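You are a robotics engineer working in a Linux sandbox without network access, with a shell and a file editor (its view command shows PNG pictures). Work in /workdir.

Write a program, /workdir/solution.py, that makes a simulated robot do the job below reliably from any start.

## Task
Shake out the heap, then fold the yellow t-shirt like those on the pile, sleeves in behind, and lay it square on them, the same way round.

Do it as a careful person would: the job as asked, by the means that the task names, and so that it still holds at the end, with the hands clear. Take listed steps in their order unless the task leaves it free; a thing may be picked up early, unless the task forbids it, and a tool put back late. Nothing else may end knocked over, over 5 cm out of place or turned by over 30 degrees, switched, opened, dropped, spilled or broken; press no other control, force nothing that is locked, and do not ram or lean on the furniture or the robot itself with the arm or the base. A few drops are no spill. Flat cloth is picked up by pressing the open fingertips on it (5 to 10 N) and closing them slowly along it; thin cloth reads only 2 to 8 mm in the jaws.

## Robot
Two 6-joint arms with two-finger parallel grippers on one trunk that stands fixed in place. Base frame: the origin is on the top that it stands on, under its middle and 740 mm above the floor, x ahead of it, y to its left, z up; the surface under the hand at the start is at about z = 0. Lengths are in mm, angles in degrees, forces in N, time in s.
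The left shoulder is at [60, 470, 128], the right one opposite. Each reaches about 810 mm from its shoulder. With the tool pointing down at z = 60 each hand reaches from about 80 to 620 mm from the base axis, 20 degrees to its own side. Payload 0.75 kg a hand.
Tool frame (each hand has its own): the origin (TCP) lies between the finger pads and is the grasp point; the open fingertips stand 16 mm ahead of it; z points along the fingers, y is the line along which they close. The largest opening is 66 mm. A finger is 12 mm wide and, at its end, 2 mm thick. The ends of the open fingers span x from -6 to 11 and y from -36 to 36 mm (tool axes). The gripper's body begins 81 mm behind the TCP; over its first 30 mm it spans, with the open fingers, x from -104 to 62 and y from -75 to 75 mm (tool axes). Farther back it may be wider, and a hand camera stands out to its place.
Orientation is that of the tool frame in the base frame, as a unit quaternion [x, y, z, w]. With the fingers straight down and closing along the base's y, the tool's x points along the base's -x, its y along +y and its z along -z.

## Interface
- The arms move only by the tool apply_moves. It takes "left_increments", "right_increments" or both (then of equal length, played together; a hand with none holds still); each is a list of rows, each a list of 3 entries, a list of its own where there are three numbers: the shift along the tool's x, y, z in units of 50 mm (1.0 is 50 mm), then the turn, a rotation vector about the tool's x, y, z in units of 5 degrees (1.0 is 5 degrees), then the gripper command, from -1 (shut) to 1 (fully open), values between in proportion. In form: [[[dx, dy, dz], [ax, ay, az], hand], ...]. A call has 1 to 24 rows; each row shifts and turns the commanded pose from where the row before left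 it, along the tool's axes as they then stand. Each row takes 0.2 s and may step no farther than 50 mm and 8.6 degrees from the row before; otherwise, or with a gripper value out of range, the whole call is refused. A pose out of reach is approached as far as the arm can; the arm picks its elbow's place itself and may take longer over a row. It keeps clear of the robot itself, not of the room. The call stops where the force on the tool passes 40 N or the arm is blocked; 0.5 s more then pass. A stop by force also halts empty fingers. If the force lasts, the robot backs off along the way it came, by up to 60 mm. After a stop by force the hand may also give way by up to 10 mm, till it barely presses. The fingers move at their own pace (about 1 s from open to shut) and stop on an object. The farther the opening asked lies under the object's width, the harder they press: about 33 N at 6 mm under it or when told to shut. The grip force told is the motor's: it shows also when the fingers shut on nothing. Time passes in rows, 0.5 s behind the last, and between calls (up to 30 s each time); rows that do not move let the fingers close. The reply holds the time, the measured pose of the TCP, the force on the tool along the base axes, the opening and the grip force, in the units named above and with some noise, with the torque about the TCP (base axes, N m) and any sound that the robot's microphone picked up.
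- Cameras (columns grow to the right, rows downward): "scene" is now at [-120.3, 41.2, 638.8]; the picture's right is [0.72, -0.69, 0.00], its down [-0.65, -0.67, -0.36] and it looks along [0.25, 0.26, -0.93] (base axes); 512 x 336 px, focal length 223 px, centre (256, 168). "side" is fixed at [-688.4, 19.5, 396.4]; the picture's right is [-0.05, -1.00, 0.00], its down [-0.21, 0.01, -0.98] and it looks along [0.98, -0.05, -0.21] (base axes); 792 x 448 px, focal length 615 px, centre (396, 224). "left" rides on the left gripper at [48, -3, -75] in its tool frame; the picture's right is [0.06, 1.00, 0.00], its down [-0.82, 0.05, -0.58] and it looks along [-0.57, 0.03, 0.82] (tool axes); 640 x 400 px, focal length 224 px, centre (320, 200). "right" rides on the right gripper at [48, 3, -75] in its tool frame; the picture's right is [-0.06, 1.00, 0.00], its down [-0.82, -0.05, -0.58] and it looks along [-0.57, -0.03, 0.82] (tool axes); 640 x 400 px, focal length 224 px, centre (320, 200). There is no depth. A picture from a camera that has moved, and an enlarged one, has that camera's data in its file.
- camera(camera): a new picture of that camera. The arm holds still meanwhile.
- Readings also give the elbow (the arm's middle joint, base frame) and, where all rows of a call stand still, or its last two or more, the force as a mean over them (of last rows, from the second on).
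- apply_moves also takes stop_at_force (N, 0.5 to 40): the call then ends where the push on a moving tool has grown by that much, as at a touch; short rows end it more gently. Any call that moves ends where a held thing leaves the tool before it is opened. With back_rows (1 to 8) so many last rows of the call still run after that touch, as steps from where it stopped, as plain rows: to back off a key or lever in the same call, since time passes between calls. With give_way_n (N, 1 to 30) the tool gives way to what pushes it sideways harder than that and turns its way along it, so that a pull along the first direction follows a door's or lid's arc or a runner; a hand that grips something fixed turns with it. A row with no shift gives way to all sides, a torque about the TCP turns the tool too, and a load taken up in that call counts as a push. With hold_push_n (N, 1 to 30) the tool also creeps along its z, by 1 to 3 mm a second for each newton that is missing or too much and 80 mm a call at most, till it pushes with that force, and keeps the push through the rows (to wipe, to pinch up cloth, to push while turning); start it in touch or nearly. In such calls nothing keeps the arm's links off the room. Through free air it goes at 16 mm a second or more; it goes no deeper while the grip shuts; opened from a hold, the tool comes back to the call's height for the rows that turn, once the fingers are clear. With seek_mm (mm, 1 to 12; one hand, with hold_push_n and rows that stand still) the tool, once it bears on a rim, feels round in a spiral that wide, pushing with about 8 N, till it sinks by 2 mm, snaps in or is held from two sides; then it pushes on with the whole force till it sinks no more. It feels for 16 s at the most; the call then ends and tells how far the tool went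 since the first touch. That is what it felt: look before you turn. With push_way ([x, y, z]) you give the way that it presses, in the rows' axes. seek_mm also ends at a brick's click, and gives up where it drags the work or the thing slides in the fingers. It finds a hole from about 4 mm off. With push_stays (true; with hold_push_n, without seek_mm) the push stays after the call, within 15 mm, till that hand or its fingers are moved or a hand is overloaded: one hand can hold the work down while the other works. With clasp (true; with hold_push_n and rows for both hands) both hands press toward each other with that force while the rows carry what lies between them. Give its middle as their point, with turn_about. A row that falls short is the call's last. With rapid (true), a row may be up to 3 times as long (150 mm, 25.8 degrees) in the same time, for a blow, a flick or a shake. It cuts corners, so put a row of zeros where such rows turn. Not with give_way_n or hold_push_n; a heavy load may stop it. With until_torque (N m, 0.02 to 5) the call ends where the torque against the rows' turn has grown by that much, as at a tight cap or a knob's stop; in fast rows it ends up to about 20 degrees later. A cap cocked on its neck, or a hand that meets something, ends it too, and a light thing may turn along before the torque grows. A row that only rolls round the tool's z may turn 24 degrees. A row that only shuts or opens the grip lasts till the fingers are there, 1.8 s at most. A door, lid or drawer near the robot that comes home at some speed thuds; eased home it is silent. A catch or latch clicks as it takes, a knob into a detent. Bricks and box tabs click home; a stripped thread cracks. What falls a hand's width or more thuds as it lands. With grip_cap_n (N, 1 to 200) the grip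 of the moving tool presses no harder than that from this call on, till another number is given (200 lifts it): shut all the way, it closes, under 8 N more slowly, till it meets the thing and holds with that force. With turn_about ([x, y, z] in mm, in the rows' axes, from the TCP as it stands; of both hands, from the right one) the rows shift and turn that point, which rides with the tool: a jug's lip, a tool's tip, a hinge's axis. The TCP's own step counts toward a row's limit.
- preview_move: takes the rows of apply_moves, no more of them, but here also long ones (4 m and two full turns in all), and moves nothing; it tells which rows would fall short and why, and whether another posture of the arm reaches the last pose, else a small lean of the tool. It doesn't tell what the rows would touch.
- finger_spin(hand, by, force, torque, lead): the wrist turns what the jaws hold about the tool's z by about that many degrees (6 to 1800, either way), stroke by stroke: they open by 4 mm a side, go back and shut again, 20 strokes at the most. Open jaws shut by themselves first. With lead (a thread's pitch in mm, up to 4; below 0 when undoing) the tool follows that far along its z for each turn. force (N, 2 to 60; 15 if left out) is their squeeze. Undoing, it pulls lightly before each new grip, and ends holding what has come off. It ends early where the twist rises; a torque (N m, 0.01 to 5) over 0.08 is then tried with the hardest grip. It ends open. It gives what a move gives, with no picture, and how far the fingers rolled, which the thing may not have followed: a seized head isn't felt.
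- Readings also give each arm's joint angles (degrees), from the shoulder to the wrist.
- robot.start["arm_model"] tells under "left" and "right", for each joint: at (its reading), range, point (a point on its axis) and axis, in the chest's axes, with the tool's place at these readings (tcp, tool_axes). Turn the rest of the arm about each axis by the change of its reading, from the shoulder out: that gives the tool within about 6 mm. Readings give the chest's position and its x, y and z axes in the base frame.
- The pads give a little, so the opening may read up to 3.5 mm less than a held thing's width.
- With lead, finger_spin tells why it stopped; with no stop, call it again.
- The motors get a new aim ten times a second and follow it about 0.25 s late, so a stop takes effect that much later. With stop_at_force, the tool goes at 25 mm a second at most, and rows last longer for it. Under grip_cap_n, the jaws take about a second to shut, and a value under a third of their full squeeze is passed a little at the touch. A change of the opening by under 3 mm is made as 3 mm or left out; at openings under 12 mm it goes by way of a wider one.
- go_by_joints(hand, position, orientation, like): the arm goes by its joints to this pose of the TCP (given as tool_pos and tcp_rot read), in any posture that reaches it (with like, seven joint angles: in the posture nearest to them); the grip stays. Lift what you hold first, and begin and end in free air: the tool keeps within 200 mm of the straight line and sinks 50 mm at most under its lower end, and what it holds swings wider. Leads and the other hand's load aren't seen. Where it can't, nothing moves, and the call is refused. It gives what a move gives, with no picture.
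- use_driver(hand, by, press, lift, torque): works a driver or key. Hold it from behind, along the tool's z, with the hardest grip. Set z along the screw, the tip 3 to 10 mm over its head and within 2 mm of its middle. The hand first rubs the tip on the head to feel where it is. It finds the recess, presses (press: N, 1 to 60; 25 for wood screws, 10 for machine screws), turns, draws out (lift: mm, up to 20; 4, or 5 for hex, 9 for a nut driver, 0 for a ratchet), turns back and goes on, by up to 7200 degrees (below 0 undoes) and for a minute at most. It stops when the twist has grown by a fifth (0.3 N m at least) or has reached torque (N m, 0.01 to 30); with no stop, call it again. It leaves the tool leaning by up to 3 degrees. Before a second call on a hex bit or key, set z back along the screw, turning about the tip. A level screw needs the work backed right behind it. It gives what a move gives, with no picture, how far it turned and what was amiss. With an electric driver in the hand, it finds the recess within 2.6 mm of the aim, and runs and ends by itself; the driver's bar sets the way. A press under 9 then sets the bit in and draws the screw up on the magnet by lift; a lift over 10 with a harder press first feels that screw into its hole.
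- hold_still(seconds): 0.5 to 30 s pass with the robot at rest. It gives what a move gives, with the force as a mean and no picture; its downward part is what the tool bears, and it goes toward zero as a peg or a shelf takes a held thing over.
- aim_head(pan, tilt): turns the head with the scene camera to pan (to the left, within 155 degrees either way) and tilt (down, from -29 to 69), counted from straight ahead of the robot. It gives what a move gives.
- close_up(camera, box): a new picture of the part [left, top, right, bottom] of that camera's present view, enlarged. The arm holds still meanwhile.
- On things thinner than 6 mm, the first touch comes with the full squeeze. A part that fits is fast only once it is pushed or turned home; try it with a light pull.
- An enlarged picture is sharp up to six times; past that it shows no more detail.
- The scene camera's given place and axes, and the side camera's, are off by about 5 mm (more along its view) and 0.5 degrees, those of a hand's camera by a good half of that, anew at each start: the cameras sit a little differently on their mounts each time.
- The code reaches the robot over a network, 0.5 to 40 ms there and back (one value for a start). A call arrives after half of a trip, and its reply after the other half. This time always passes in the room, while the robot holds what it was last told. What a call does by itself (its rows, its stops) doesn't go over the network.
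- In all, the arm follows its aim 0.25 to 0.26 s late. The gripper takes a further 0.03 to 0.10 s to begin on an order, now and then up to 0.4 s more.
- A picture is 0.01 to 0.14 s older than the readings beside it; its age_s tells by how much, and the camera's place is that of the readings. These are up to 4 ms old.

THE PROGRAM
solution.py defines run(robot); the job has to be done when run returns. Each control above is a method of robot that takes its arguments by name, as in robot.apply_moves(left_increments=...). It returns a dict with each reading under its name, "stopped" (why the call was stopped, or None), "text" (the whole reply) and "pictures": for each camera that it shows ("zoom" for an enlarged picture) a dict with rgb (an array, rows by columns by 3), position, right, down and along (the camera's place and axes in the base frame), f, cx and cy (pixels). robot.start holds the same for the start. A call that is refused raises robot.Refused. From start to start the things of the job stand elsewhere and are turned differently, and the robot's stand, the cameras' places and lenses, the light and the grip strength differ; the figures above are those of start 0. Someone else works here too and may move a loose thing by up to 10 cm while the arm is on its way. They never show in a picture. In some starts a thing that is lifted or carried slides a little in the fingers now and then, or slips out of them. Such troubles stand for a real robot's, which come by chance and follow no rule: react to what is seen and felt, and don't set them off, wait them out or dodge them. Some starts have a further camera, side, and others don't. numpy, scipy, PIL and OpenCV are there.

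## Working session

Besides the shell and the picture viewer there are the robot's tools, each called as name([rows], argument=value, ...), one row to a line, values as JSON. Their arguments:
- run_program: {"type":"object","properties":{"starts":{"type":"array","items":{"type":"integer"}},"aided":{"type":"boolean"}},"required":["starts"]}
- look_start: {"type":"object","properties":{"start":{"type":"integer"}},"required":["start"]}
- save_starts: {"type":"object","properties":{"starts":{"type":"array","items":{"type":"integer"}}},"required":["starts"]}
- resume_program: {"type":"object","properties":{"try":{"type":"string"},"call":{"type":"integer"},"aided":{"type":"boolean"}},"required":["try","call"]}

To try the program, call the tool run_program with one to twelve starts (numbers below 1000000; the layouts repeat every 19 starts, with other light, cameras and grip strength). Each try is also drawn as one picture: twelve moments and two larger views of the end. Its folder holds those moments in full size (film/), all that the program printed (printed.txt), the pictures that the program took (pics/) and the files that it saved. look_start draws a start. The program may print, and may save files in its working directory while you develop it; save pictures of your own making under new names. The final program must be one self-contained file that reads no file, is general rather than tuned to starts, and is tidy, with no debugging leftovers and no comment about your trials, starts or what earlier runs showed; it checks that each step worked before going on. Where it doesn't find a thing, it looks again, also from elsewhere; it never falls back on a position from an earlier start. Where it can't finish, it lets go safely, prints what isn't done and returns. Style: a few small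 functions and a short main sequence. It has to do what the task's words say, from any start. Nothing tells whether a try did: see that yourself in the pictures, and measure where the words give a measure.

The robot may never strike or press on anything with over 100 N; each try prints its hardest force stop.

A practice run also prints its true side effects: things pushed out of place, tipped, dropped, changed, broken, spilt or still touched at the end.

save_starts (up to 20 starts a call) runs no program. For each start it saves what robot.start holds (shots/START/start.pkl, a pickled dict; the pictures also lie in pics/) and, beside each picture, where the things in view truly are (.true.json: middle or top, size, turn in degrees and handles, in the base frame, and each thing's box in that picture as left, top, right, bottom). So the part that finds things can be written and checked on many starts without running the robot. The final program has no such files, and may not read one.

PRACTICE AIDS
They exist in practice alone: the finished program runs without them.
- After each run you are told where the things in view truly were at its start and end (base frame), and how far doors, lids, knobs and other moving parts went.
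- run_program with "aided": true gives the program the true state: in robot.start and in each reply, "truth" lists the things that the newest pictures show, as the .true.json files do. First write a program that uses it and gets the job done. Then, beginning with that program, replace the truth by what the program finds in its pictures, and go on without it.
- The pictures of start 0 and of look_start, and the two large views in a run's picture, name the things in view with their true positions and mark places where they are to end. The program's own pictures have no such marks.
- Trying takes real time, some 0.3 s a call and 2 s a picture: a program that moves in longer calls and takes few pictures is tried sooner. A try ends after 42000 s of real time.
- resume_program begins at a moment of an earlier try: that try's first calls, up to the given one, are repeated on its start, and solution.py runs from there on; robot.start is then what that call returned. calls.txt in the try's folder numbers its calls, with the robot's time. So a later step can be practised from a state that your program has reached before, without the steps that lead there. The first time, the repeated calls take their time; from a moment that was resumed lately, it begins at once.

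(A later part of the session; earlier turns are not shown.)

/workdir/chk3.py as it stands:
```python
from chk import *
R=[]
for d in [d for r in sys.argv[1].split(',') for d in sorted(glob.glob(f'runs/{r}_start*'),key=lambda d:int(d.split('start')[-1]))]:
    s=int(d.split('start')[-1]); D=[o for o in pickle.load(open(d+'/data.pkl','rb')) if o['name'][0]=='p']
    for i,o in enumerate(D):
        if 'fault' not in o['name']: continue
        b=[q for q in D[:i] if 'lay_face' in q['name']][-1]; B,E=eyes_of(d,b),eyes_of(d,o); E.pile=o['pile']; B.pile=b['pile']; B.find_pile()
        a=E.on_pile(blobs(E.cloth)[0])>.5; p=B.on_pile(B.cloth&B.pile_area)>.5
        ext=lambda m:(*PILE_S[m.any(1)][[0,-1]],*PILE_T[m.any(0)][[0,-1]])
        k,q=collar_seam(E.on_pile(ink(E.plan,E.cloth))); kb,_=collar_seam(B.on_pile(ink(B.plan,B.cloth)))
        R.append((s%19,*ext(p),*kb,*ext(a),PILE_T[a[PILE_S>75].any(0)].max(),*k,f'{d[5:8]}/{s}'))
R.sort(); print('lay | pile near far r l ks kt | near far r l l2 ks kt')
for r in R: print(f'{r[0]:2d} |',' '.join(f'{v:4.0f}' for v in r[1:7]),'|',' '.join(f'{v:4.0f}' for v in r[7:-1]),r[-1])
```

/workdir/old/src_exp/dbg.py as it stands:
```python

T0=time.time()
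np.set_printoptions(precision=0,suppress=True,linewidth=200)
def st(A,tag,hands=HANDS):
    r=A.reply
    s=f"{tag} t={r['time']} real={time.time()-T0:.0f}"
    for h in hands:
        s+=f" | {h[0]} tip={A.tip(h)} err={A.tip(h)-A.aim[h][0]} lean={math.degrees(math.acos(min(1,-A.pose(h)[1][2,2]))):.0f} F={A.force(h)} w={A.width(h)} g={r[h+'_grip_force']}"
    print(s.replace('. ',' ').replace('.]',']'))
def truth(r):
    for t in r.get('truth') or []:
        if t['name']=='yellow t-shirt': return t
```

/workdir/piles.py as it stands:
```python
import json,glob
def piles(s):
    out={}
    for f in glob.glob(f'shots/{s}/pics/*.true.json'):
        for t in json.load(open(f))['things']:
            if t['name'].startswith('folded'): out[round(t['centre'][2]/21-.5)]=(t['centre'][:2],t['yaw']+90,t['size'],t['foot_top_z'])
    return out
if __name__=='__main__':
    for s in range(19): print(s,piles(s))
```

```bash
cd /workdir; cat src/a_motion.py src/c_hands.py
```

```text
"""Shakes out a heaped t-shirt, folds it with the sleeves in behind, and lays it on the pile.

The shirt is regrasped until it hangs by its hem, and is laid out face up. It is then lifted along its right fold line
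and laid down in a loop that turns both sides under. Last, it is lifted across its middle and drawn onto the pile.
Lengths are in mm and angles in degrees, in the base frame.
"""
import math
import re
from collections import namedtuple

import cv2
import numpy as np
from scipy import ndimage
from scipy.spatial.transform import Rotation

ATTEMPTS, TIME_FOR_ATTEMPTS = 10, 1000.0
# How far the folded shirt may differ from the pile; while there is ample time to fold it anew, it may stand out less.
TOLERANCE, CLOSE_TOLERANCE, AMPLE_TIME = 25.0, 15.0, 650.0
HANDS = ("left", "right")
OTHER = {"left": "right", "right": "left"}
OPEN, SHUT = 1.0, -1.0
PLAIN_ROW, RAPID_ROW = (49.5, 8.5), (146.0, 25.0)
UP = np.array([0.0, 0.0, 1.0])
PARK = {"left": np.array([350.0, 440.0, 215.0]), "right": np.array([330.0, -400.0, 185.0])}
FAR_AHEAD = np.array([1500.0, 140.0])
SHOULDER = {"left": np.array([60.0, 470.0, 128.0]), "right": np.array([60.0, -470.0, 128.0])}
UPPER_ARM, FOREARM, WRIST_TO_TIP, TCP_TO_TIP = 305.9, 300.0, 216.0, 16.0
# Balls round the gripper: x, y, z in tool axes from the fingertips, and radius.
GRIPPER = np.array([[-5, 0, -55, 28], [-8, 48, -108, 30], [-8, -48, -108, 30], [-60, 0, -122, 22], [-97, 0, -118, 26],
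                    [45, 0, -93, 16], [-10, 0, -160, 36], [0, 0, -216, 45]], float)
# Bounds of the free room over the table.
SIDE_WALL, BACK_WALL, SHELF_FRONT, SHELF_UNDERSIDE, RIGHT_FOOT_EDGE = 572.0, 675.0, 370.0, 640.0, -368.0

# The plan view of the table: its cell size, the height it is drawn at, and the place of each cell.
CELL, CLOTH_LEVEL = 2.0, 4.0
GRID = np.stack(np.meshgrid(np.arange(740, -80, -CELL), np.arange(620, -560, -CELL), indexing="ij"), -1)
# The parts of the table, as x and y ranges, that the plan is put together from.
TILES = [((-80, 700), (-560, 620)), ((200, 680), (-380, 20)), ((-80, 260), (-380, 20)), ((-20, 260), (-20, 380)),
         ((230, 680), (-20, 420))]
# The places, along and across the pile from its middle, at which it is drawn.
PILE_S = PILE_T = np.arange(-200, 201, CELL)

# The flat shirt, as (distance from the hem, distance from the centre line); its hem corners and cuffs, and where they point.
HALF_PATTERN = np.array([(0, 175), (288, 179), (285, 212), (375, 259), (450, 148), (488, 62), (478, 0)], float)
PATTERN = np.vstack([HALF_PATTERN, HALF_PATTERN[-2::-1] * [1, -1]])
CORNERS = np.array([[(0, 175), (-0.7, 0.7)], [(0, -175), (-0.7, -0.7)], [(350, 246), (0, 1)], [(350, -246), (0, -1)]])
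FOLDED_LENGTH, FOLDED_WIDTH = 244.0, 215.0
# The sides are folded in a little farther than that, as they spread again when the shirt is lifted.
STRIP_WIDTH = 187.0
# The way of the last fold, along the pile from its middle and in height: high at first, so as not to drag the pile along.
OVER_PILE, ONTO_PILE = ((125, 207), (45, 214), (-25, 164)), ((-80, 96), (-99, 66))

Corner = namedtuple("Corner", "place way free")
Spot = namedtuple("Spot", "place inward")


class Mishap(Exception):
    """A step did not work."""


def unit(v):
    v = np.asarray(v, float)
    return v / max(np.linalg.norm(v), 1e-9)


def heading(v):
    return math.degrees(math.atan2(v[1], v[0]))


def toward(angle):
    return np.array([math.cos(math.radians(angle)), math.sin(math.radians(angle))])


def wrap(angle, period=360.0):
    return (angle + period / 2) % period - period / 2


def at(xy, z):
    return np.array([xy[0], xy[1], z], float)


def tool_axes(yaw, lean=0.0):
    """Fingers down, then leaning toward the heading `yaw`; they close across that heading."""
    return Rotation.from_euler("ZY", [yaw, 180.0 - lean], degrees=True).as_matrix()


def turned(axes, about, angle):
    return Rotation.from_rotvec(unit(about) * angle, degrees=True).as_matrix() @ axes


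def outward(hand, point):
    return heading(np.asarray(point)[:2] - SHOULDER[hand][:2])


def possible(hand, tip, axes, other=None):
    """For each of several tool axes: whether the arm reaches the tip with them, clear of the room and the mast."""
    wrist = tip - WRIST_TO_TIP * axes[:, :, 2]
    w = wrist - SHOULDER[hand]
    far = np.linalg.norm(w, axis=1)
    good = (far > 150) & (far < UPPER_ARM + FOREARM - 10)
    far = np.clip(far, 150, UPPER_ARM + FOREARM - 10)
    waist, rise = np.arctan2(w[:, 1], w[:, 0]), np.arctan2(w[:, 2], np.hypot(w[:, 0], w[:, 1]))
    shoulder = math.radians(78.75) - rise - np.arccos((UPPER_ARM**2 + far**2 - FOREARM**2) / (2 * UPPER_ARM * far))
    slope = rise - np.arccos((FOREARM**2 + far**2 - UPPER_ARM**2) / (2 * FOREARM * far))
    forearm = np.stack([np.cos(slope) * np.cos(waist), np.cos(slope) * np.sin(waist), np.sin(slope)], 1)
    across = np.stack([-np.sin(waist), np.cos(waist), 0 * waist], 1)
    m = np.stack([np.cross(across, forearm), across, forearm], 1) @ axes
    twist = wrap(np.arctan2(m[:, 1, 2], m[:, 0, 2]), math.pi)
    bend = np.degrees(np.arctan2(m[:, 0, 2] * np.cos(twist) + m[:, 1, 2] * np.sin(twist), m[:, 2, 2]))
    good &= (shoulder < math.radians(68)) & (abs(twist) < 1.3) & (bend > -100) & (bend < 120) & (np.hypot(w[:, 0], w[:, 1]) > 110)
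    good &= SHOULDER[hand][1] - (20 - 300 * np.sin(shoulder)) * np.sin(waist) + 50 * abs(np.cos(waist)) < SIDE_WALL
    balls = [(tip + axes @ ball[:3], ball[3]) for ball in GRIPPER]
    if other is not None and np.linalg.norm(other[0] - tip) < 330:
        theirs = other[0] + GRIPPER[:, :3] @ other[1].T
        for centre, radius in balls:
            good &= (np.linalg.norm(centre[:, None] - theirs, axis=2) > radius + GRIPPER[:, 3] + 12).all(1)
    balls += [(wrist - back * forearm, 35) for back in (50, 100, 150, 200)]
    for centre, radius in balls:
        x, y, z = centre.T
        good &= (z > radius + 8 + min(tip[2], 0)) & (x + radius < BACK_WALL) & (y + radius < SIDE_WALL)
        good &= (x + radius < SHELF_FRONT) | (z + radius < SHELF_UNDERSIDE)
        good &= np.hypot(x + 0.15 * (z - 70), y) > radius + np.where(z < 125, 48, 35)
    return good


TILTS = Rotation.from_rotvec([at(toward(way) * tilt, 0) for tilt in range(0, 112, 3)
                              for way in np.linspace(0, 360, min(1 + 2 * tilt, 48), endpoint=False)], degrees=True).as_matrix()


def within_reach(hand, tip, axes, other=None):
    """The tool axes, tilted as little as the arm needs to bring the fingertips there."""
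    for tilts in np.split(TILTS, [1, 250]):
        good = possible(hand, tip, axes @ tilts, other)
        if good.any():
            return axes @ tilts[np.argmax(good)]
    return axes


def postures(poses):
    """The hands' (tip, axes), tilted as far as needed; the right hand makes room for the left."""
    found = {}
    for hand in sorted(poses):
        tip, axes = poses[hand]
        found[hand] = tip, within_reach(hand, tip, axes, found.get("left"))
    return found


def increment(start, end):
    """The shift of the TCP and the turn from one (tip, axes) to another, in the first one's axes."""
    shift = end[0] - start[0] - TCP_TO_TIP * (end[1] - start[1])[:, 2]
    return start[1].T @ shift, Rotation.from_matrix(start[1].T @ end[1]).as_rotvec(degrees=True)


def steps(start, end, limit):
    """Even steps of the hands from one set of poses to another, none longer than `limit` (mm, degrees)."""
    moves = {h: increment(start[h], end[h]) for h in end}
    count = max(1, math.ceil(np.max(np.linalg.norm(list(moves.values()), axis=2) / limit)))
    return [{h: (start[h][0] + (end[h][0] - start[h][0]) * part,
                 start[h][1] @ Rotation.from_rotvec(moves[h][1] * part, degrees=True).as_matrix()) for h in end}
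            for part in np.arange(1, count + 1) / count]


def natural(tips, lean=0.0):
    """Tool axes that face away from each hand's shoulder."""
    return {hand: tool_axes(outward(hand, tip), lean) for hand, tip in tips.items()}


def pair(middle, angle, z, span):
    """Places for both hands, the left one toward `angle` from their middle."""
    half = toward(angle) * span / 2
    return {"left": at(middle + half, z), "right": at(middle - half, z)}


class Arms:
    """Collects a path for the fingertips of both hands, in the base frame, and runs it."""

    def __init__(self, robot):
        self.robot = robot
        self.reply = robot.start
        self.grip = {h: OPEN if self.width(h) > 20 else SHUT for h in HANDS}
        self.aim = {h: self.pose(h) for h in HANDS}
        self.commanded = dict(self.aim)
        self.axes = {h: self.aim[h][1] for h in HANDS}
        self.misread = {h: np.zeros(2) for h in HANDS}
        self.path, self.adrift, self.sank = [], True, False

    def pose(self, hand):
        axes = Rotation.from_quat(self.reply[hand + "_tcp_rot"]).as_matrix()
        return self.reply[hand + "_tool_pos"] + TCP_TO_TIP * axes[:, 2], axes

    def tip(self, hand):
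        return self.pose(hand)[0]

    def span(self):
        return np.linalg.norm(self.tip("left") - self.tip("right"))

    def width(self, hand):
        return self.reply[hand + "_width"]

    def push(self, hand):
        return self.reply[hand + "_wrist_force"][2]

    def holding(self):
        return [h for h in HANDS if self.grip[h] == SHUT and self.width(h) > 0.6]

    def park(self):
        """Clears the table. After a stop the commanded poses are known only roughly, so they are set anew there."""
        self.reach(PARK).run()
        for hand, axes in natural(PARK).items() if self.adrift else ():
            self.reply = self.robot.go_by_joints(hand=hand, position=(PARK[hand] - TCP_TO_TIP * axes[:, 2]).tolist(),
                                                 orientation=Rotation.from_matrix(axes).as_quat().tolist())
            self.aim[hand] = self.commanded[hand] = self.pose(hand) if self.reply["stopped"] else (PARK[hand], axes)
        self.adrift = False

    def to(self, tips, axes=None, step=45.0):
        """Adds a straight leg of `step` mm a row. The hands keep their wished axes where they can."""
        self.axes.update(axes or {})
        limit = PLAIN_ROW if step < 50 else RAPID_ROW
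        goals = postures({h: (np.array(p, float), self.axes[h]) for h, p in tips.items()})
        for poses in steps(self.aim, goals, (step, 0.93 * limit[1])):
            for part in steps(self.aim, postures(poses), limit):
                self.add(part)
        return self

    def reach(self, tips, lean=0.0):
        return self.to(tips, natural(tips, lean))

    def by(self, hands, shift, step=45.0):
        return self.to({h: self.aim[h][0] + shift for h in hands}, step=step)

    def carry(self, route, axes=None):
        """Follows the route in short legs, each aimed beyond its end by as much as the soft arms then trail."""
        for tips in route:
            start = {h: self.tip(h) for h in tips}
            sinks = np.mean([start[h][2] - tips[h][2] for h in tips]) > 20
            count = math.ceil(max(np.linalg.norm(tips[h] - start[h]) for h in tips) / 36)
            for part in np.arange(1, count + 1) / count:
                # Friction holds the arms up as they begin to sink.
                most_sag, self.sank = 12 if sinks and not self.sank else 45, sinks
                lag = {h: np.clip(self.aim[h][0] - self.tip(h), -15, (15, 15, most_sag)) for h in tips}
                self.to({h: start[h] + part * (tips[h] - start[h]) + lag[h] for h in tips}, axes, 40).run()

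    def nudge(self, shifts):
        """Adds one short row without any turn."""
        return self.add({h: (self.aim[h][0] + shift, self.aim[h][1]) for h, shift in shifts.items()})

    def add(self, poses):
        if poses:
            self.path.append((poses, dict(self.grip)))
        self.aim = {**self.aim, **poses}
        return self

    def run(self):
        """Runs the path. It goes on after a row that fell short, or where the fingers let go of a fold that they only brushed."""
        path, self.path = self.path, []
        held = {h for h in self.holding() if self.width(h) < 20 and all(grip[h] == SHUT for _, grip in path)}
        trouble, breaks = None, 0
        while path and not trouble:
            trouble, done = self.send(path[:24])
            path = path[done:]
            if path and done < 24:
                breaks += 1
                trouble = trouble or ("the way is out of reach" if breaks > 12 else None)
                path[:1] = [(poses, path[0][1]) for poses in steps(self.commanded, path[0][0], PLAIN_ROW)]
            if not held <= set(self.holding()):
                trouble = "the shirt slipped out of the fingers"
        self.aim = dict(self.commanded)
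        if trouble:
            self.axes = {h: self.aim[h][1] for h in HANDS}
            raise Mishap(trouble)

    def send(self, path):
        """Runs one call; gives what stopped it, if anything, and the number of rows done."""
        rows, rapid, passed = {h: [] for poses, _ in path for h in poses}, False, []
        for poses, grip in path:
            for hand in rows:
                start, end = self.commanded[hand], poses.get(hand, self.commanded[hand])
                shift, spin = increment(start, end)
                rows[hand].append([(shift / 50).tolist(), (spin / 5).tolist(), grip[hand]])
                rapid |= np.linalg.norm(shift) > PLAIN_ROW[0] + 0.4 or np.linalg.norm(spin) > PLAIN_ROW[1] + 0.05
                self.commanded[hand] = end
            passed.append(dict(self.commanded))
        self.reply = self.robot.apply_moves(rapid=bool(rapid), **{h + "_increments": rows[h] for h in rows})
        stopped = self.reply["stopped"]
        row = re.search(r"row (\d+).*left the tool", stopped) if stopped else re.search(r"out of reach.*?row (\d+)", self.reply["text"])
        if row:
            self.commanded = passed[int(row[1]) - 1]
        for hand in rows:
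            if stopped or hand + " hand out of reach" in self.reply["text"]:
                self.commanded[hand], self.adrift = self.pose(hand), True
        return (None, int(row[1])) if row else (stopped, len(path))


def pinch_axes(hand, spot, least_lean=0):
    """Tool axes that put both fingertips on the table, closing across the spot's inward way as nearly as the arm can."""
    yaw = outward(hand, spot.place)
    most_lean = np.clip((np.linalg.norm(spot.place - SHOULDER[hand][:2]) - 400) / 4.5, least_lean + 10, 55)
    choices = sorted(((twist, lean) for twist in range(-80, 91, 10) for lean in range(least_lean or -20, int(most_lean) + 1, 5)),
                     key=lambda choice: 3 * abs(choice[0]) + abs(choice[1]))
    axes = np.array([tool_axes(yaw + wrap(heading(spot.inward) + twist - yaw, 180.0), lean) for twist, lean in choices])
    good = possible(hand, at(spot.place, -10), axes) & possible(hand, at(spot.place, 70), axes)
    return axes[np.argmax(good)] if good.any() else None


def stiffness(arms, hand):
    """How much harder the soft arm presses for each millimetre that it aims lower."""
    return 950.0 / np.linalg.norm((arms.tip(hand) - SHOULDER[hand])[:2])


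def depth_for(arms, hand, push):
    """How much lower to aim so as to press with `push` newtons."""
    return np.clip((push - arms.push(hand)) / stiffness(arms, hand), -6, 12) + (2.5 if arms.push(hand) < 5.5 else 0)


def touch_down(arms, places, axes, level=1.0):
    """Lowers the fingertips onto what lies at the places."""
    for height in (70, 27, 9, 0):
        arms.to({h: at(place, level + height) for h, place in places.items()}, axes)
    arms.run()
    for _ in range(2):
        arms.nudge({h: -UP * depth_for(arms, h, 7.0) for h in places if arms.push(h) < 5.5}).run()


def shut(arms, hands):
    """Shuts the fingers. Should they jam on the table, the hands rise a little and go on shutting."""
    arms.grip.update({h: SHUT for h in hands})
    for rises in ((-1.1, 1.1, -1.1, 1.1, -1.1), (1.5, -1.1, 1.1, -1.1, 1.1)):
        for rise in rises:
            arms.nudge({h: UP * rise for h in hands})
        try:
            return arms.run()
        except Mishap:
            continue


def pinch(arms, spots, opening=0.2, least_lean=0, level=1.0):
    """Presses the open fingertips on the cloth and closes them along it; a hand that misses tries farther in."""
    for push in (10.5, 13.0, 15.0):
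        axes = {h: pinch_axes(h, spot, least_lean) for h, spot in spots.items()}
        if any(found is None for found in axes.values()):
            raise Mishap("the place to pinch is out of reach")
        arms.grip.update({h: opening for h in spots})
        touch_down(arms, {h: spot.place for h, spot in spots.items()}, axes, level)
        arms.nudge({h: -UP * depth_for(arms, h, push) for h in spots})
        shut(arms, spots)
        spots = {h: Spot(place + 12 * inward, inward) for h, (place, inward) in spots.items() if arms.width(h) < 1.2}
        if not spots:
            return
    raise Mishap("the fingers did not catch the cloth")


def release(arms, hands, opening=0.0):
    """Opens the fingers and draws them off the cloth."""
    arms.grip.update({h: opening for h in hands})
    for back in (1.1, 1.1, 1.1, 4, 20):
        arms.nudge({h: -back * arms.aim[h][1][:, 2] for h in hands})
    return arms.by(hands, 45 * UP)


def shake(arms, hands, stroke=65.0):
    for _ in range(2):
        arms.by(hands, -stroke * UP, step=140).by(hands, stroke * UP, step=140)
    return arms


def put_down(arms):
    """Lays down whatever is held, on the free part of the table, and clears the hands."""
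    for careful in (True, True, False):
        try:
            held = [h for h in arms.holding() if arms.tip(h)[2] > 60]
            if held and careful:
                hand, other = held[0], OTHER[held[0]]
                release(arms, [other]).reach({other: PARK[other]}).run()
                arms.by([hand], 100 * UP).reach({hand: (220, 80, 540)}, 30).reach({hand: (500, 100, 35)}).run()
            return release(arms, HANDS, OPEN).park()
        except (Mishap, arms.robot.Refused):
            continue
```

```bash
cd /workdir; cat src/b_vision.py; cat src/dbg.py; cat e.py
```

```text
def project(picture, points):
    d = np.asarray(points, float) - picture["position"]
    depth = np.maximum(d @ picture["along"], 1.0)
    return np.stack([picture["cx"] + picture["f"] * (d @ picture["right"]) / depth,
                     picture["cy"] + picture["f"] * (d @ picture["down"]) / depth], -1)


def on_level(picture, pixel, z):
    """The point at height z that a pixel shows."""
    ray = picture["along"] + np.dot(np.subtract(pixel, (picture["cx"], picture["cy"])) / picture["f"],
                                    [picture["right"], picture["down"]])
    return picture["position"] + ray * (z - picture["position"][2]) / ray[2]


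def from_above(pictures, z):
    """The pictures drawn on the level plane at height z; later ones cover earlier ones."""
    points = np.dstack([GRID, np.full(GRID.shape[:2], float(z))])
    plan = np.zeros(points.shape, np.uint8)
    for picture in pictures:
        uv = (project(picture, points) - 0.5).astype(np.float32)
        cv2.remap(picture["rgb"], uv, None, cv2.INTER_LINEAR, plan, cv2.BORDER_TRANSPARENT)
    return plan


def yellow(plan):
    """Where the plan is clearly yellower than the table."""
    rgb = cv2.GaussianBlur(plan.astype(np.float32), (0, 0), 0.8)
    warm = rgb[..., :2].min(2)
    yellowness = (warm - rgb[..., 2]) / np.maximum(warm, 90.0)
    return ndimage.binary_opening(yellowness > 0.19 + 0.7 * np.percentile(yellowness[warm > 90], 40))


def blobs(mask, least=2500.0):
    labels, count = ndimage.label(mask)
    areas = np.bincount(labels.ravel()) * CELL**2
    return [ndimage.binary_fill_holes(labels == k) for k in np.argsort(-areas) if k and areas[k] >= least]


def cells_at(cells, points):
    return ndimage.map_coordinates(cells.astype(np.float32), np.moveaxis((GRID[0, 0] - points) / CELL, -1, 0), order=1)


def ink(plan, mask):
    """How much darker than the cloth around them its fine lines are: seams and print."""
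    red = cv2.GaussianBlur(plan[..., 0].astype(np.float32), (0, 0), 0.5) + 1
    return (1 - red / cv2.morphologyEx(red, cv2.MORPH_CLOSE, np.ones((5, 5)))) * ndimage.binary_erosion(mask, iterations=6)


def pattern_depth(points):
    """How far points lie inside the shirt's pattern; 0 outside."""
    shape = np.zeros((200, 200), np.uint8)
    cv2.fillPoly(shape, [np.int32((PATTERN[:, ::-1] + 300) / 4)], 1)
    index = np.clip((points + 300) / 4, 0, 199).astype(np.int16)
    return 4 * cv2.distanceTransform(shape, cv2.DIST_L2, 3)[index[..., 0], index[..., 1]]


def fit_draped(cloth, left, right):
    """Matches the pattern, doubled along the line between the hands, to the cloth that trails from them.

    Gives the overlap and, for both hem corners and both cuffs, the place, the way it points and whether it lies free."""
    span, middle, along = np.linalg.norm(left - right), (left + right) / 2, unit(left - right)
    frame = np.array([along, [-along[1], along[0]]])
    probes = np.mgrid[-350:351:12, 24:460:12].reshape(2, -1).T.astype(np.float32)
    seen = cells_at(cloth, middle + probes @ frame) > 0.5
    rim = np.mgrid[10:500:16, -256:257:16].reshape(2, -1).T.astype(np.float32)
    rim = rim[(pattern_depth(rim) > 4) & (pattern_depth(rim) < 24)]
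    first, second = (rim[k] for k in np.nonzero(abs(np.linalg.norm(rim[:, None] - rim, axis=2) - span) < 55))
    if not len(first):
        return 0.0, []
    ways = (first - second) / np.linalg.norm(first - second, axis=1, keepdims=True)
    frames, middles = np.stack([ways, ways[:, ::-1] * np.float32([-1, 1])], 1), (first + second)[:, None] / 2
    covered = sum(pattern_depth(middles + probes * np.float32([1, side]) @ frames) for side in (1, -1)) > 0
    overlap = (covered & seen).sum(1) / np.maximum((covered | seen).sum(1), 1)
    k = np.argmax(overlap)
    corners = []
    for place, way in CORNERS:
        place, way = frames[k] @ (place - middles[k, 0]), frames[k] @ way
        free = pattern_depth(middles[k, 0] + place * [1, -1] @ frames[k]) == 0 and abs(place[1]) > 70
        side = [1, np.sign(place[1])]
        corners.append(Corner(middle + place * side @ frame, way * side @ frame, free))
    return overlap[k], corners


def spot_at(points, corner):
    """The spot to pinch a corner of the points by."""
    inward = unit(points[np.linalg.norm(points - corner, axis=1) < 50].mean(0) - corner)
    return Spot(corner + 15 * inward, inward)


def corner_near(points, guess, way):
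    """The spot to pinch the corner by that lies about `guess` and points along `way`."""
    corner = points[np.argmax(points @ way - 0.3 * np.linalg.norm(points - guess, axis=1))]
    if np.linalg.norm(corner - guess) > 130:
        raise Mishap("a corner of the shirt is not where it should be")
    return spot_at(points, corner)


def tucked_under(points, spot):
    """Whether the square corner at the spot looks blunt."""
    near = np.linalg.norm(points - spot.place + 15 * spot.inward, axis=1) < 40
    return 360 * near.sum() * CELL**2 / (math.pi * 40**2) > 128


class Outline:
    """Cloth that lies roughly lengthwise away from the robot, in its own axes: s along it and t to its left."""

    def __init__(self, points, angle=None):
        self.angle = wrap(cv2.minAreaRect(points.astype(np.float32))[2], 90.0) if angle is None else angle
        self.along, self.across = toward(self.angle), toward(self.angle + 90)
        self.s, self.t = points @ self.along, points @ self.across
        self.near, self.far = np.percentile(self.s, [0.3, 99.9])
        self.length = self.far - self.near

    def place(self, s, t):
        return s * self.along + t * self.across

    def edges(self, s):
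        """The right and the left edge at s."""
        band = self.t[abs(self.s - s) < 8]
        if not len(band):
            raise Mishap("the shirt is shorter than it should be")
        return np.array([band.min(), band.max()])

    def ends(self, t):
        """The near and the far end at t."""
        band = self.s[abs(self.t - t) < 8]
        if not len(band):
            raise Mishap("the shirt is narrower than it should be")
        return np.array([band.min(), band.max()])


def as_pile(points):
    """Middle and collar heading of the points if they look like the pile, else None.

    The camera also sees the pile's left flank, so the width is counted from its right edge."""
    shape = Outline(points)
    right, left = np.percentile(shape.t, [0.5, 99.5])
    filled = len(points) * CELL**2 / (shape.length * (left - right))
    if filled > 0.85 and abs(shape.length - FOLDED_LENGTH - 5) < 25 and abs(left - right - FOLDED_WIDTH - 8) < 25:
        return shape.place(shape.near + FOLDED_LENGTH / 2, right + FOLDED_WIDTH / 2 - 3), shape.angle
    return None


def collar_seam(lines):
    """The (s, t) of the neck at which the lines on a folded shirt best follow the collar's seam, and how dark they are there."""
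    lines = ndimage.gaussian_filter(np.clip(lines, 0.0, 0.13), 1.0)
    turns = np.radians(np.arange(-70, 71, 4))
    necks = np.mgrid[80:151:2, -50:51:2].reshape(2, -1).T
    fits = []
    for half_width in (62, 67, 72, 77):
        seams = necks[:, None] + np.stack([-68 * np.cos(turns), half_width * np.sin(turns)], 1)
        darkness = ndimage.map_coordinates(lines, np.moveaxis(seams - PILE_S[0], -1, 0) / CELL, order=1).mean(1)
        fits.append((darkness.max() - np.median(darkness), necks[np.argmax(darkness)]))
    return max(fits, key=lambda fit: fit[0])[::-1]


def fingertip_in(picture, tip, axes):
    """Where the picture shows the shut fingertips that are read at `tip` on the table, or None."""
    grey = cv2.GaussianBlur(picture["rgb"].mean(2).astype(np.float32), (0, 0), 1.0)
    pixels = np.dstack(np.meshgrid(np.arange(grey.shape[1]), np.arange(grey.shape[0]))) + 0.5
    centre = project(picture, tip)
    near = np.linalg.norm(pixels - centre, axis=2) < 36 * picture["f"] / ((tip - picture["position"]) @ picture["along"])
    finger, table = np.percentile(grey[near], [2, 80])
    if finger > 0.6 * table:
        return None
    dark = pixels[near & (grey < finger + 0.3 * (table - finger))]
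    ahead = dark @ unit(project(picture, tip + axes[:, 2]) - centre)
    return on_level(picture, dark[ahead > ahead.max() - 4].mean(0), 0.0)


class Eyes:
    """Finds the shirt and the pile with the head camera."""

    def __init__(self, robot):
        self.robot = robot
        self.offset = np.zeros(3)
        self.pile, self.pile_edge, self.pile_area = None, None, np.zeros(GRID.shape[:2], bool)
        self.turn_to(0)

    def turn_to(self, pan):
        self.pan = pan
        self.robot.aim_head(pan=pan, tilt=63)
        self.view = self.robot.camera(camera="scene")["pictures"]["scene"]

    def close_up(self, xs, ys):
        """An enlarged picture of that part of the table, its camera put right by the offset."""
        pixels = project(self.view, [(x, y, 0) for x in xs for y in ys])
        box = [*np.maximum(pixels.min(0) - 3, 0), *np.minimum(pixels.max(0) + 3, self.view["rgb"].shape[1::-1])]
        picture = self.robot.close_up(camera="scene", box=[int(edge) for edge in box])["pictures"]["zoom"]
        return {**picture, "position": picture["position"] + self.offset}

    def raised(self, points, z):
        """The true places of points of the plan that lie at height z."""
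        camera = self.view["position"] + self.offset
        return camera[:2] + (points - camera[:2]) * (camera[2] - z) / (camera[2] - CLOTH_LEVEL)

    def look(self):
        """Draws a new plan of the table."""
        self.plan = from_above([self.close_up(xs, ys) for xs, ys in TILES], CLOTH_LEVEL)
        self.cloth = yellow(self.plan)

    def find_pile(self):
        """Notes the middle and heading for the folded shirt: the pile's, a little aside if it lies at the right arm's foot."""
        for blob in blobs(self.cloth):
            found = as_pile(self.raised(GRID[blob], 32.0))
            if found and found[0][1] < -60:
                middle, angle = found
                corner = middle - FOLDED_LENGTH / 2 * toward(angle) - FOLDED_WIDTH / 2 * toward(angle + 90)
                self.pile = middle + np.clip(RIGHT_FOOT_EDGE - corner[1], 0, 22) * toward(angle + 42), angle
                self.pile_area, self.pile_edge = ndimage.binary_dilation(blob, iterations=4), self.near_edge()
                return True
        return False

    def near_edge(self):
        return PILE_S[np.argmax(self.on_pile(self.cloth)[:, abs(PILE_T) < 80].mean(1) > 0.5)]

    def follow_pile(self):
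        """Notes and gives the shift by which the pile's top shirt has been dragged toward the robot."""
        self.look()
        shift = np.clip(self.near_edge() - self.pile_edge + 2 * CELL, -45, 0) * toward(self.pile[1])
        self.pile = self.pile[0] + shift, self.pile[1]
        return shift

    def pile_for_arms(self):
        """The same for the arms to aim at: the offset was measured farther out, where it is about twice as large."""
        return self.pile[0] - 0.45 * self.offset[:2], self.pile[1]

    def shirt(self):
        """The cells of the plan that the shirt covers."""
        found = blobs(self.cloth & ~self.pile_area)
        if not found:
            raise Mishap("the shirt is not to be seen on the table")
        return found[0]

    def on_pile(self, cells):
        """The plan's cells, drawn in the pile's axes at the height of a shirt that lies on it."""
        middle, angle = self.pile
        camera = self.view["position"] + self.offset
        points = middle + PILE_S[:, None, None] * toward(angle) + PILE_T[:, None] * toward(angle + 90)
        return cells_at(cells, camera[:2] + (points - camera[:2]) * (camera[2] - CLOTH_LEVEL) / (camera[2] - 55))


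# ---------------- debug hooks (not part of the final program)
import time,sys,traceback,pickle
T0=time.time(); DBG={'n':0,'limit':300,'stage':'','data':[]}
np.set_printoptions(precision=0,suppress=True,linewidth=200)
class TimeUp(Exception): pass
def _f(x):
    if isinstance(x,np.ndarray): return '('+','.join(_f(v) for v in x.ravel())+')' if x.size<7 else f'<{x.shape}>'
    if isinstance(x,(float,np.floating)): return f'{x:.2f}' if abs(x)<1.5 else f'{x:.0f}'
    if isinstance(x,dict): return '{'+' '.join(f'{k[0]}:{_f(v)}' for k,v in x.items())+'}' if len(x)<4 else '{..}'
    if isinstance(x,(list,tuple)): return '['+' '.join(_f(v) for v in x)+']'
    if isinstance(x,Outline): return f'<a={x.angle:.0f} {x.near:.0f}..{x.far:.0f} L={x.length:.0f}>'
    if isinstance(x,(Arms,Eyes)): return ''
    return str(x)
def st(A,tag=''):
    r=A.reply; s=f"      {tag} t={r['time']} real={time.time()-T0:.0f}"
    for h in HANDS: s+=f" | {h[0]} {_f(A.tip(h))} e{_f((A.tip(h)-A.commanded[h][0]).astype(int))} ln={math.degrees(math.acos(min(1,-A.pose(h)[1][2,2]))):.0f} F{_f(np.array(r[h+'_wrist_force']).astype(int))} w={A.width(h)} g={r[h+'_grip_force']:.0f}"
    print(s+(' STOP '+r['stopped'][:70] if r['stopped'] else ''))
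def truth(r):
    for t in r.get('truth') or []:
        if t['name']=='yellow t-shirt': return t
def _send(self,path,f=Arms.send):
    if self.reply['time']>DBG['limit']: raise TimeUp()
    r=f(self,path); DBG['A']=self; st(self,DBG['stage'])
    if 'out of reach' in self.reply.get('text',''): print('  !! short',re.search('out of reach.*',self.reply['text'])[0][45:])
    if DBG['stage'] in('fold_onto_pile','take_back') and self.holding():
        DBG['k']=DBG.get('k',0)+1
        for c in ('scene',)+(('side',) if 'side' in self.robot.start['pictures'] else ()):
            q=self.robot.camera(camera=c); cv2.imwrite(f"x{DBG['k']:02d}_{c}.png",q['pictures'][c]['rgb'][...,::-1])
        DBG['data'].append(dict(name=f"x{DBG['k']:02d}",truth=q.get('truth'),tips={h:self.tip(h) for h in HANDS},pile=DBG['E'].pile))
    return r
Arms.send=_send
def _edges(self,s,f=Outline.edges):
    r=f(self,s)
    if DBG['stage'].startswith('fold'): print('w%.0f:%.0f'%(s,np.ptp(r)),end=' ')
    return r
Outline.edges=_edges
def _look(self,f=Eyes.look):
    f(self); DBG['n']+=1; name=f"p{DBG['n']:02d}_{DBG['stage']}"; DBG['E']=self
    cv2.imwrite(name+'.png',self.plan[...,::-1])
    r=self.robot.camera(camera='scene'); t=truth(r); A=DBG.get('A')
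    DBG['data'].append(dict(name=name,truth=r.get('truth'),tips=A and {h:A.tip(h) for h in HANDS},offset=self.offset,cam=self.view['position'],pile=self.pile))
    print('   LOOK',name,t and _f([t.get(k) for k in ('own_corners','neck','lies_open','top_z')]))
Eyes.look=_look
def _wrap(name,stage):
    f=globals()[name]
    def g(*a,**k):
        old=DBG['stage']
        if stage: DBG['stage']=name; print('>',name,'t=',DBG['A'].reply['time'] if 'A' in DBG else 0)
        if name=='pinch': print('  pinch',_f(list(a)),k or '')
        try: r=f(*a,**k)
        finally: DBG['stage']=old
        if r is not None and not isinstance(r,Arms): print('  =',name,_f(r))
        return r
    globals()[name]=g
for _n in 'calibrate pick_up take_by_ends drape next_hold lay_face_up lay_out fold_sides_under fold_onto_pile fault_on_pile put_down take_back'.split():
    if _n in globals(): _wrap(_n,True)
def _fp(self,f=Eyes.follow_pile):
    r=f(self); print('  = follow_pile',_f(r)); return r
Eyes.follow_pile=_fp
for _n in 'pinch fit_draped as_pile fingertip_in lies_flat collar_of print_offset collar_seam body_of'.split():
    if _n in globals(): _wrap(_n,False)
def _wr(hand,tip,axes,other=None,f=within_reach):
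    r=f(hand,tip,axes,other)
    if not possible(hand,tip,r[None],other)[0]: print('  !! no posture',hand,_f(tip))
    return r
within_reach=_wr
def zside(robot,name,x0,x1,y0,y1,z,cam='side'):
    if cam not in robot.start['pictures'] and cam=='side' and not DBG.get('side'): return
    pic=robot.camera(camera=cam)['pictures'][cam]; uv=project(pic,[(x,y,zz) for x in (x0,x1) for y in (y0,y1) for zz in (0,z)]); h,w=pic['rgb'].shape[:2]
    p=robot.close_up(camera=cam,box=[int(v) for v in (*np.maximum(uv.min(0),0),*np.minimum(uv.max(0),[w,h]))])['pictures']['zoom']; cv2.imwrite(name+'.png',p['rgb'][...,::-1])
main=run
def run(robot):
    out=sys.stdout; sys.stdout=open('log.txt','w')
    try:
        main(robot)
        c=DBG['E'].pile[0]
        zside(robot,'end_top',c[0]-170,c[0]+170,c[1]-170,c[1]+170,60,'scene'); zside(robot,'end_side',c[0]-170,c[0]+170,c[1]-170,c[1]+170,100)
    except Exception: traceback.print_exc(file=sys.stdout); print(traceback.format_exc()[-100:],file=out)
    finally: sys.stdout.close(); sys.stdout=out; pickle.dump(DBG['data'],open('data.pkl','wb'))
DBG['limit']=225
```

```bash
cd /workdir; python3 sk.py 040; python3 sl.py 040; python3 ev.py 040; python3 chk3.py 040; grep -n STOP runs/040_*/log.txt | head
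```

```text
040 140 dx    5 dy   -5 dzcal   -4 dz   -4 span  131 ds    1 true    6 axis  -1 hemskew   -4 | neck   35 h0   65 h1  -26 t [ -81 -115  128   91]
040 141 dx    3 dy    2 dzcal   -3 dz   -1 span  134 ds    7 true   10 axis  -1 hemskew   -1 | neck   19 h0   68 h1  -60 t [-92 -97 130  97]
040 145 dx    8 dy   10 dzcal   -4 dz   -4 span  134 ds   -6 true    2 axis  -1 hemskew    4 | neck   -1 h0  102 h1  -80 t [-103  -95  120   96]
040 147 dx   -2 dy    1 dzcal    1 dz    1 span  134 ds    9 true    7 axis  -0 hemskew   -2 | neck  -11 h0   17 h1  -85 t [-100 -128   91   83]
040 148 dx    2 dy    8 dzcal   -4 dz   -4 span  131 ds    6 true    8 axis   1 hemskew    4 | neck   -8 h0   62 h1 -102 t [-100 -132  107   97]
040 149 dx    6 dy    5 dzcal   -3 dz   -4 span  132 ds    0 true    6 axis   2 hemskew    9 | neck   14 h0   52 h1   10 t [-92 -84 119  89]
040 151 dx    2 dy    5 dzcal  -10 dz  -10 span  129 ds    6 true    8 axis   0 hemskew    2 | neck   11 h0   54 h1  -38 t [ -91 -122  119   86]
040 152 dx    3 dy    7 dzcal   -5 dz   -5 span  128 ds    9 true   12 axis   2 hemskew   -5 | neck   35 h0   53 h1  -40 t [-89 -81 127  99]
040 153 dx   -7 dy    6 dzcal   12 dz    9 span  137 ds   24 true   17 axis   1 hemskew    2 | neck   36 h0   38 h1  -81 t [-103  -95  126   94]
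040 160 dx    3 dy    5 dzcal   -3 dz   -3 span  135 ds   -1 true    2 axis   0 hemskew   -5 | neck   10 h0   59 h1  -63 t [-93 -99 103  96]
040 163 dx    7 dy    4 dzcal    5 dz    4 span  141 ds   -1 true    6 axis  -1 hemskew   -5 | neck   18 h0   76 h1 -104 t [ -93 -123  118   93]
040 169 dx    7 dy    6 dzcal  -17 dz  -21 span  120 ds    7 true   14 axis   5 hemskew   33 | neck    6 h0   43 h1  -50 t [ -83 -120  126  101]
Ropen Rdist Rslv  after wR | Lopen Ldist Lslv after wL | farW angle x
    1    96   125   134  4.6 |    29    76   122   143  4.0 |   203    -7   135 040/149
   14    80   158   130  4.7 |    17   104   171   159  4.1 |   215    16    99 040/145
   21    88   164   157  6.3 |     5    88   163   164  6.6 |   202    11   179 040/160
   23    93   147   133  5.1 |    -3    95   181   175  6.7 |   208    -5    76 040/152
   25   107   144   129  4.8 |    -4    93   179   153  6.1 |   221    17    97 040/153
   26    91   162   122  6.7 |    13    89   167   142  6.8 |   219     0   208 040/147
   41    76   165   152  6.2 |     6   104   168   150  5.6 |   227    11   179 040/141
   42    99   160   137  6.5 |    15    85   175   169  6.8 |   241    15    56 040/163
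   43    90   166   119  6.2 |     6   102   173   164  6.6 |   241   -10   248 040/151
   49    76   167   147  5.1 |    12   103   156   140  6.0 |   239    -1   201 040/148
   51    74   147   117  4.0 |    12   109   165   135  3.8 |   246    28   188 040/169
   58    92   160   122  4.8 |     9    84   166   152  6.0 |   243   -26   134 040/140
[[ 1.   -0.34  0.55 -0.21  0.03 -0.28  0.38  0.37 -0.16  0.23  0.91 -0.13
   0.3 ]
 [ 0.91 -0.26  0.4  -0.41 -0.06 -0.06  0.38  0.28 -0.24  0.04  1.   -0.02
   0.24]]
040 140 seen [6. 3.] moved (array([0., 0.]), 0.0) NR,FR,FL,NL [-122.  -81.] [  88. -115.] [ 94. 128.] [-111.   91.] neck [115.  35.] 42.0 hem [95. 65.] [ 86. -26.] top 82.0 ctr [-11.  11.]
040 141 seen [ 3. -2.] moved (array([-1.,  2.]), 1.0) NR,FR,FL,NL [-107.  -92.] [112. -97.] [ 93. 130.] [-108.   97.] neck [120.  19.] 41.0 hem [103.  68.] [109. -60.] top 81.0 ctr [-3.  8.]
040 145 seen [-1.  9.] moved (array([0., 0.]), 0.0) NR,FR,FL,NL [-111. -103.] [112. -95.] [ 96. 120.] [-118.   96.] neck [116.  -1.] 43.0 hem [ 79. 102.] [ 90. -80.] top 83.0 ctr [-10.   1.]
040 147 seen [ 2. -7.] moved (array([0., 0.]), 0.0) NR,FR,FL,NL [-128. -100.] [  84. -128.] [99. 91.] [-127.   83.] neck [113. -11.] 43.0 hem [86. 17.] [ 83. -85.] top 79.0 ctr [-17. -14.]
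040 148 seen [-3.  0.] moved (array([-1.,  1.]), 0.0) NR,FR,FL,NL [-114. -100.] [  90. -132.] [ 93. 107.] [-117.   97.] neck [112.  -8.] 43.0 hem [96. 62.] [ 108. -102.] top 76.0 ctr [-8. -9.]
040 149 seen [-2.  1.] moved (array([0., 0.]), 0.0) NR,FR,FL,NL [-114.  -92.] [ 97. -84.] [ 76. 119.] [-123.   89.] neck [112.  14.] 46.0 hem [88. 52.] [90. 10.] top 88.0 ctr [-12.  11.]
040 151 seen [-7. -4.] moved (array([0., 0.]), 0.0) NR,FR,FL,NL [-112.  -91.] [  95. -122.] [ 91. 119.] [-124.   86.] neck [120.  11.] 42.0 hem [97. 54.] [ 83. -38.] top 79.0 ctr [-7. -3.]
040 152 seen [2. 6.] moved (array([0., 0.]), 0.0) NR,FR,FL,NL [-92. -89.] [116. -81.] [105. 127.] [-117.   99.] neck [124.  35.] 43.0 hem [104.  53.] [109. -40.] top 79.0 ctr [-2. 12.]
040 153 seen [3. 6.] moved (array([0., 0.]), 0.0) NR,FR,FL,NL [-126. -103.] [ 99. -95.] [ 87. 126.] [-129.   94.] neck [107.  36.] 43.0 hem [80. 38.] [ 82. -81.] top 82.0 ctr [-22.   5.]
040 160 seen [-1. -4.] moved (array([0., 0.]), 0.0) NR,FR,FL,NL [-109.  -93.] [111. -99.] [115. 103.] [-117.   96.] neck [122.  10.] 40.0 hem [107.  59.] [108. -63.] top 75.0 ctr [-4.  2.]
040 163 seen [-9. -0.] moved (array([0., 0.]), 0.0) NR,FR,FL,NL [-132.  -93.] [  86. -123.] [ 75. 118.] [-134.   93.] neck [102.  18.] 43.0 hem [86. 76.] [  91. -104.] top 78.0 ctr [-23.  -1.]
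040 169 seen [14. 13.] moved (array([0., 0.]), 0.0) NR,FR,FL,NL [-99. -83.] [ 108. -120.] [106. 126.] [-106.  101.] neck [145.   6.] 27.0 hem [105.  43.] [106. -50.] top 82.0 ctr [9. 9.]
lay | pile near far r l ks kt | near far r l l2 ks kt
 0 | -128   98  -94  112   96   12 | -128  138  -96  126  126  124   32 040/152
 1 | -124  102  -94  118  100   16 | -142  120 -112  134  130  110   34 040/153
 7 | -132   94  -98  104   94    8 | -134  126 -114  132  128  114   32 040/140
 8 | -128   98  -92  118   98   16 | -130  126 -106  136  134  124   16 040/141
 8 | -128  100  -94  120   98   18 | -128  128 -110  122  120  128    6 040/160
11 | -124  104  -94  118  102   16 | -144  114 -126  126  116  104   14 040/163
12 | -124  100  -94  116  100   16 | -136  120 -114  126  120  124    0 040/145
14 | -132  100  -94  116   98   16 | -142  120 -130  116  104  114  -16 040/147
15 | -130   98  -94  114   98   14 | -132  120 -124  114  114  118  -20 040/148
16 | -130   98  -96  112   98   14 | -130  126 -100  124  106  130   10 040/149
17 | -140   88 -104  112   88    6 | -140  126 -132  120  120  122   -8 040/169
18 | -134  100  -96  112   98   12 | -134  136 -120  120  120  126   12 040/151
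runs/040_start145/log.txt:120:      pick_up t=173.2 real=2394 | l (145,143,-0.09) e(0,0,0) ln=2 F(0,0,0) w=1.3 g=27 | r (329,-396,180) e(0,4,-4) ln=1 F(2,0,3) w=65.5 g=0 STOP stopped in row 4 (left hand): the force on the tool passed its limit a
```

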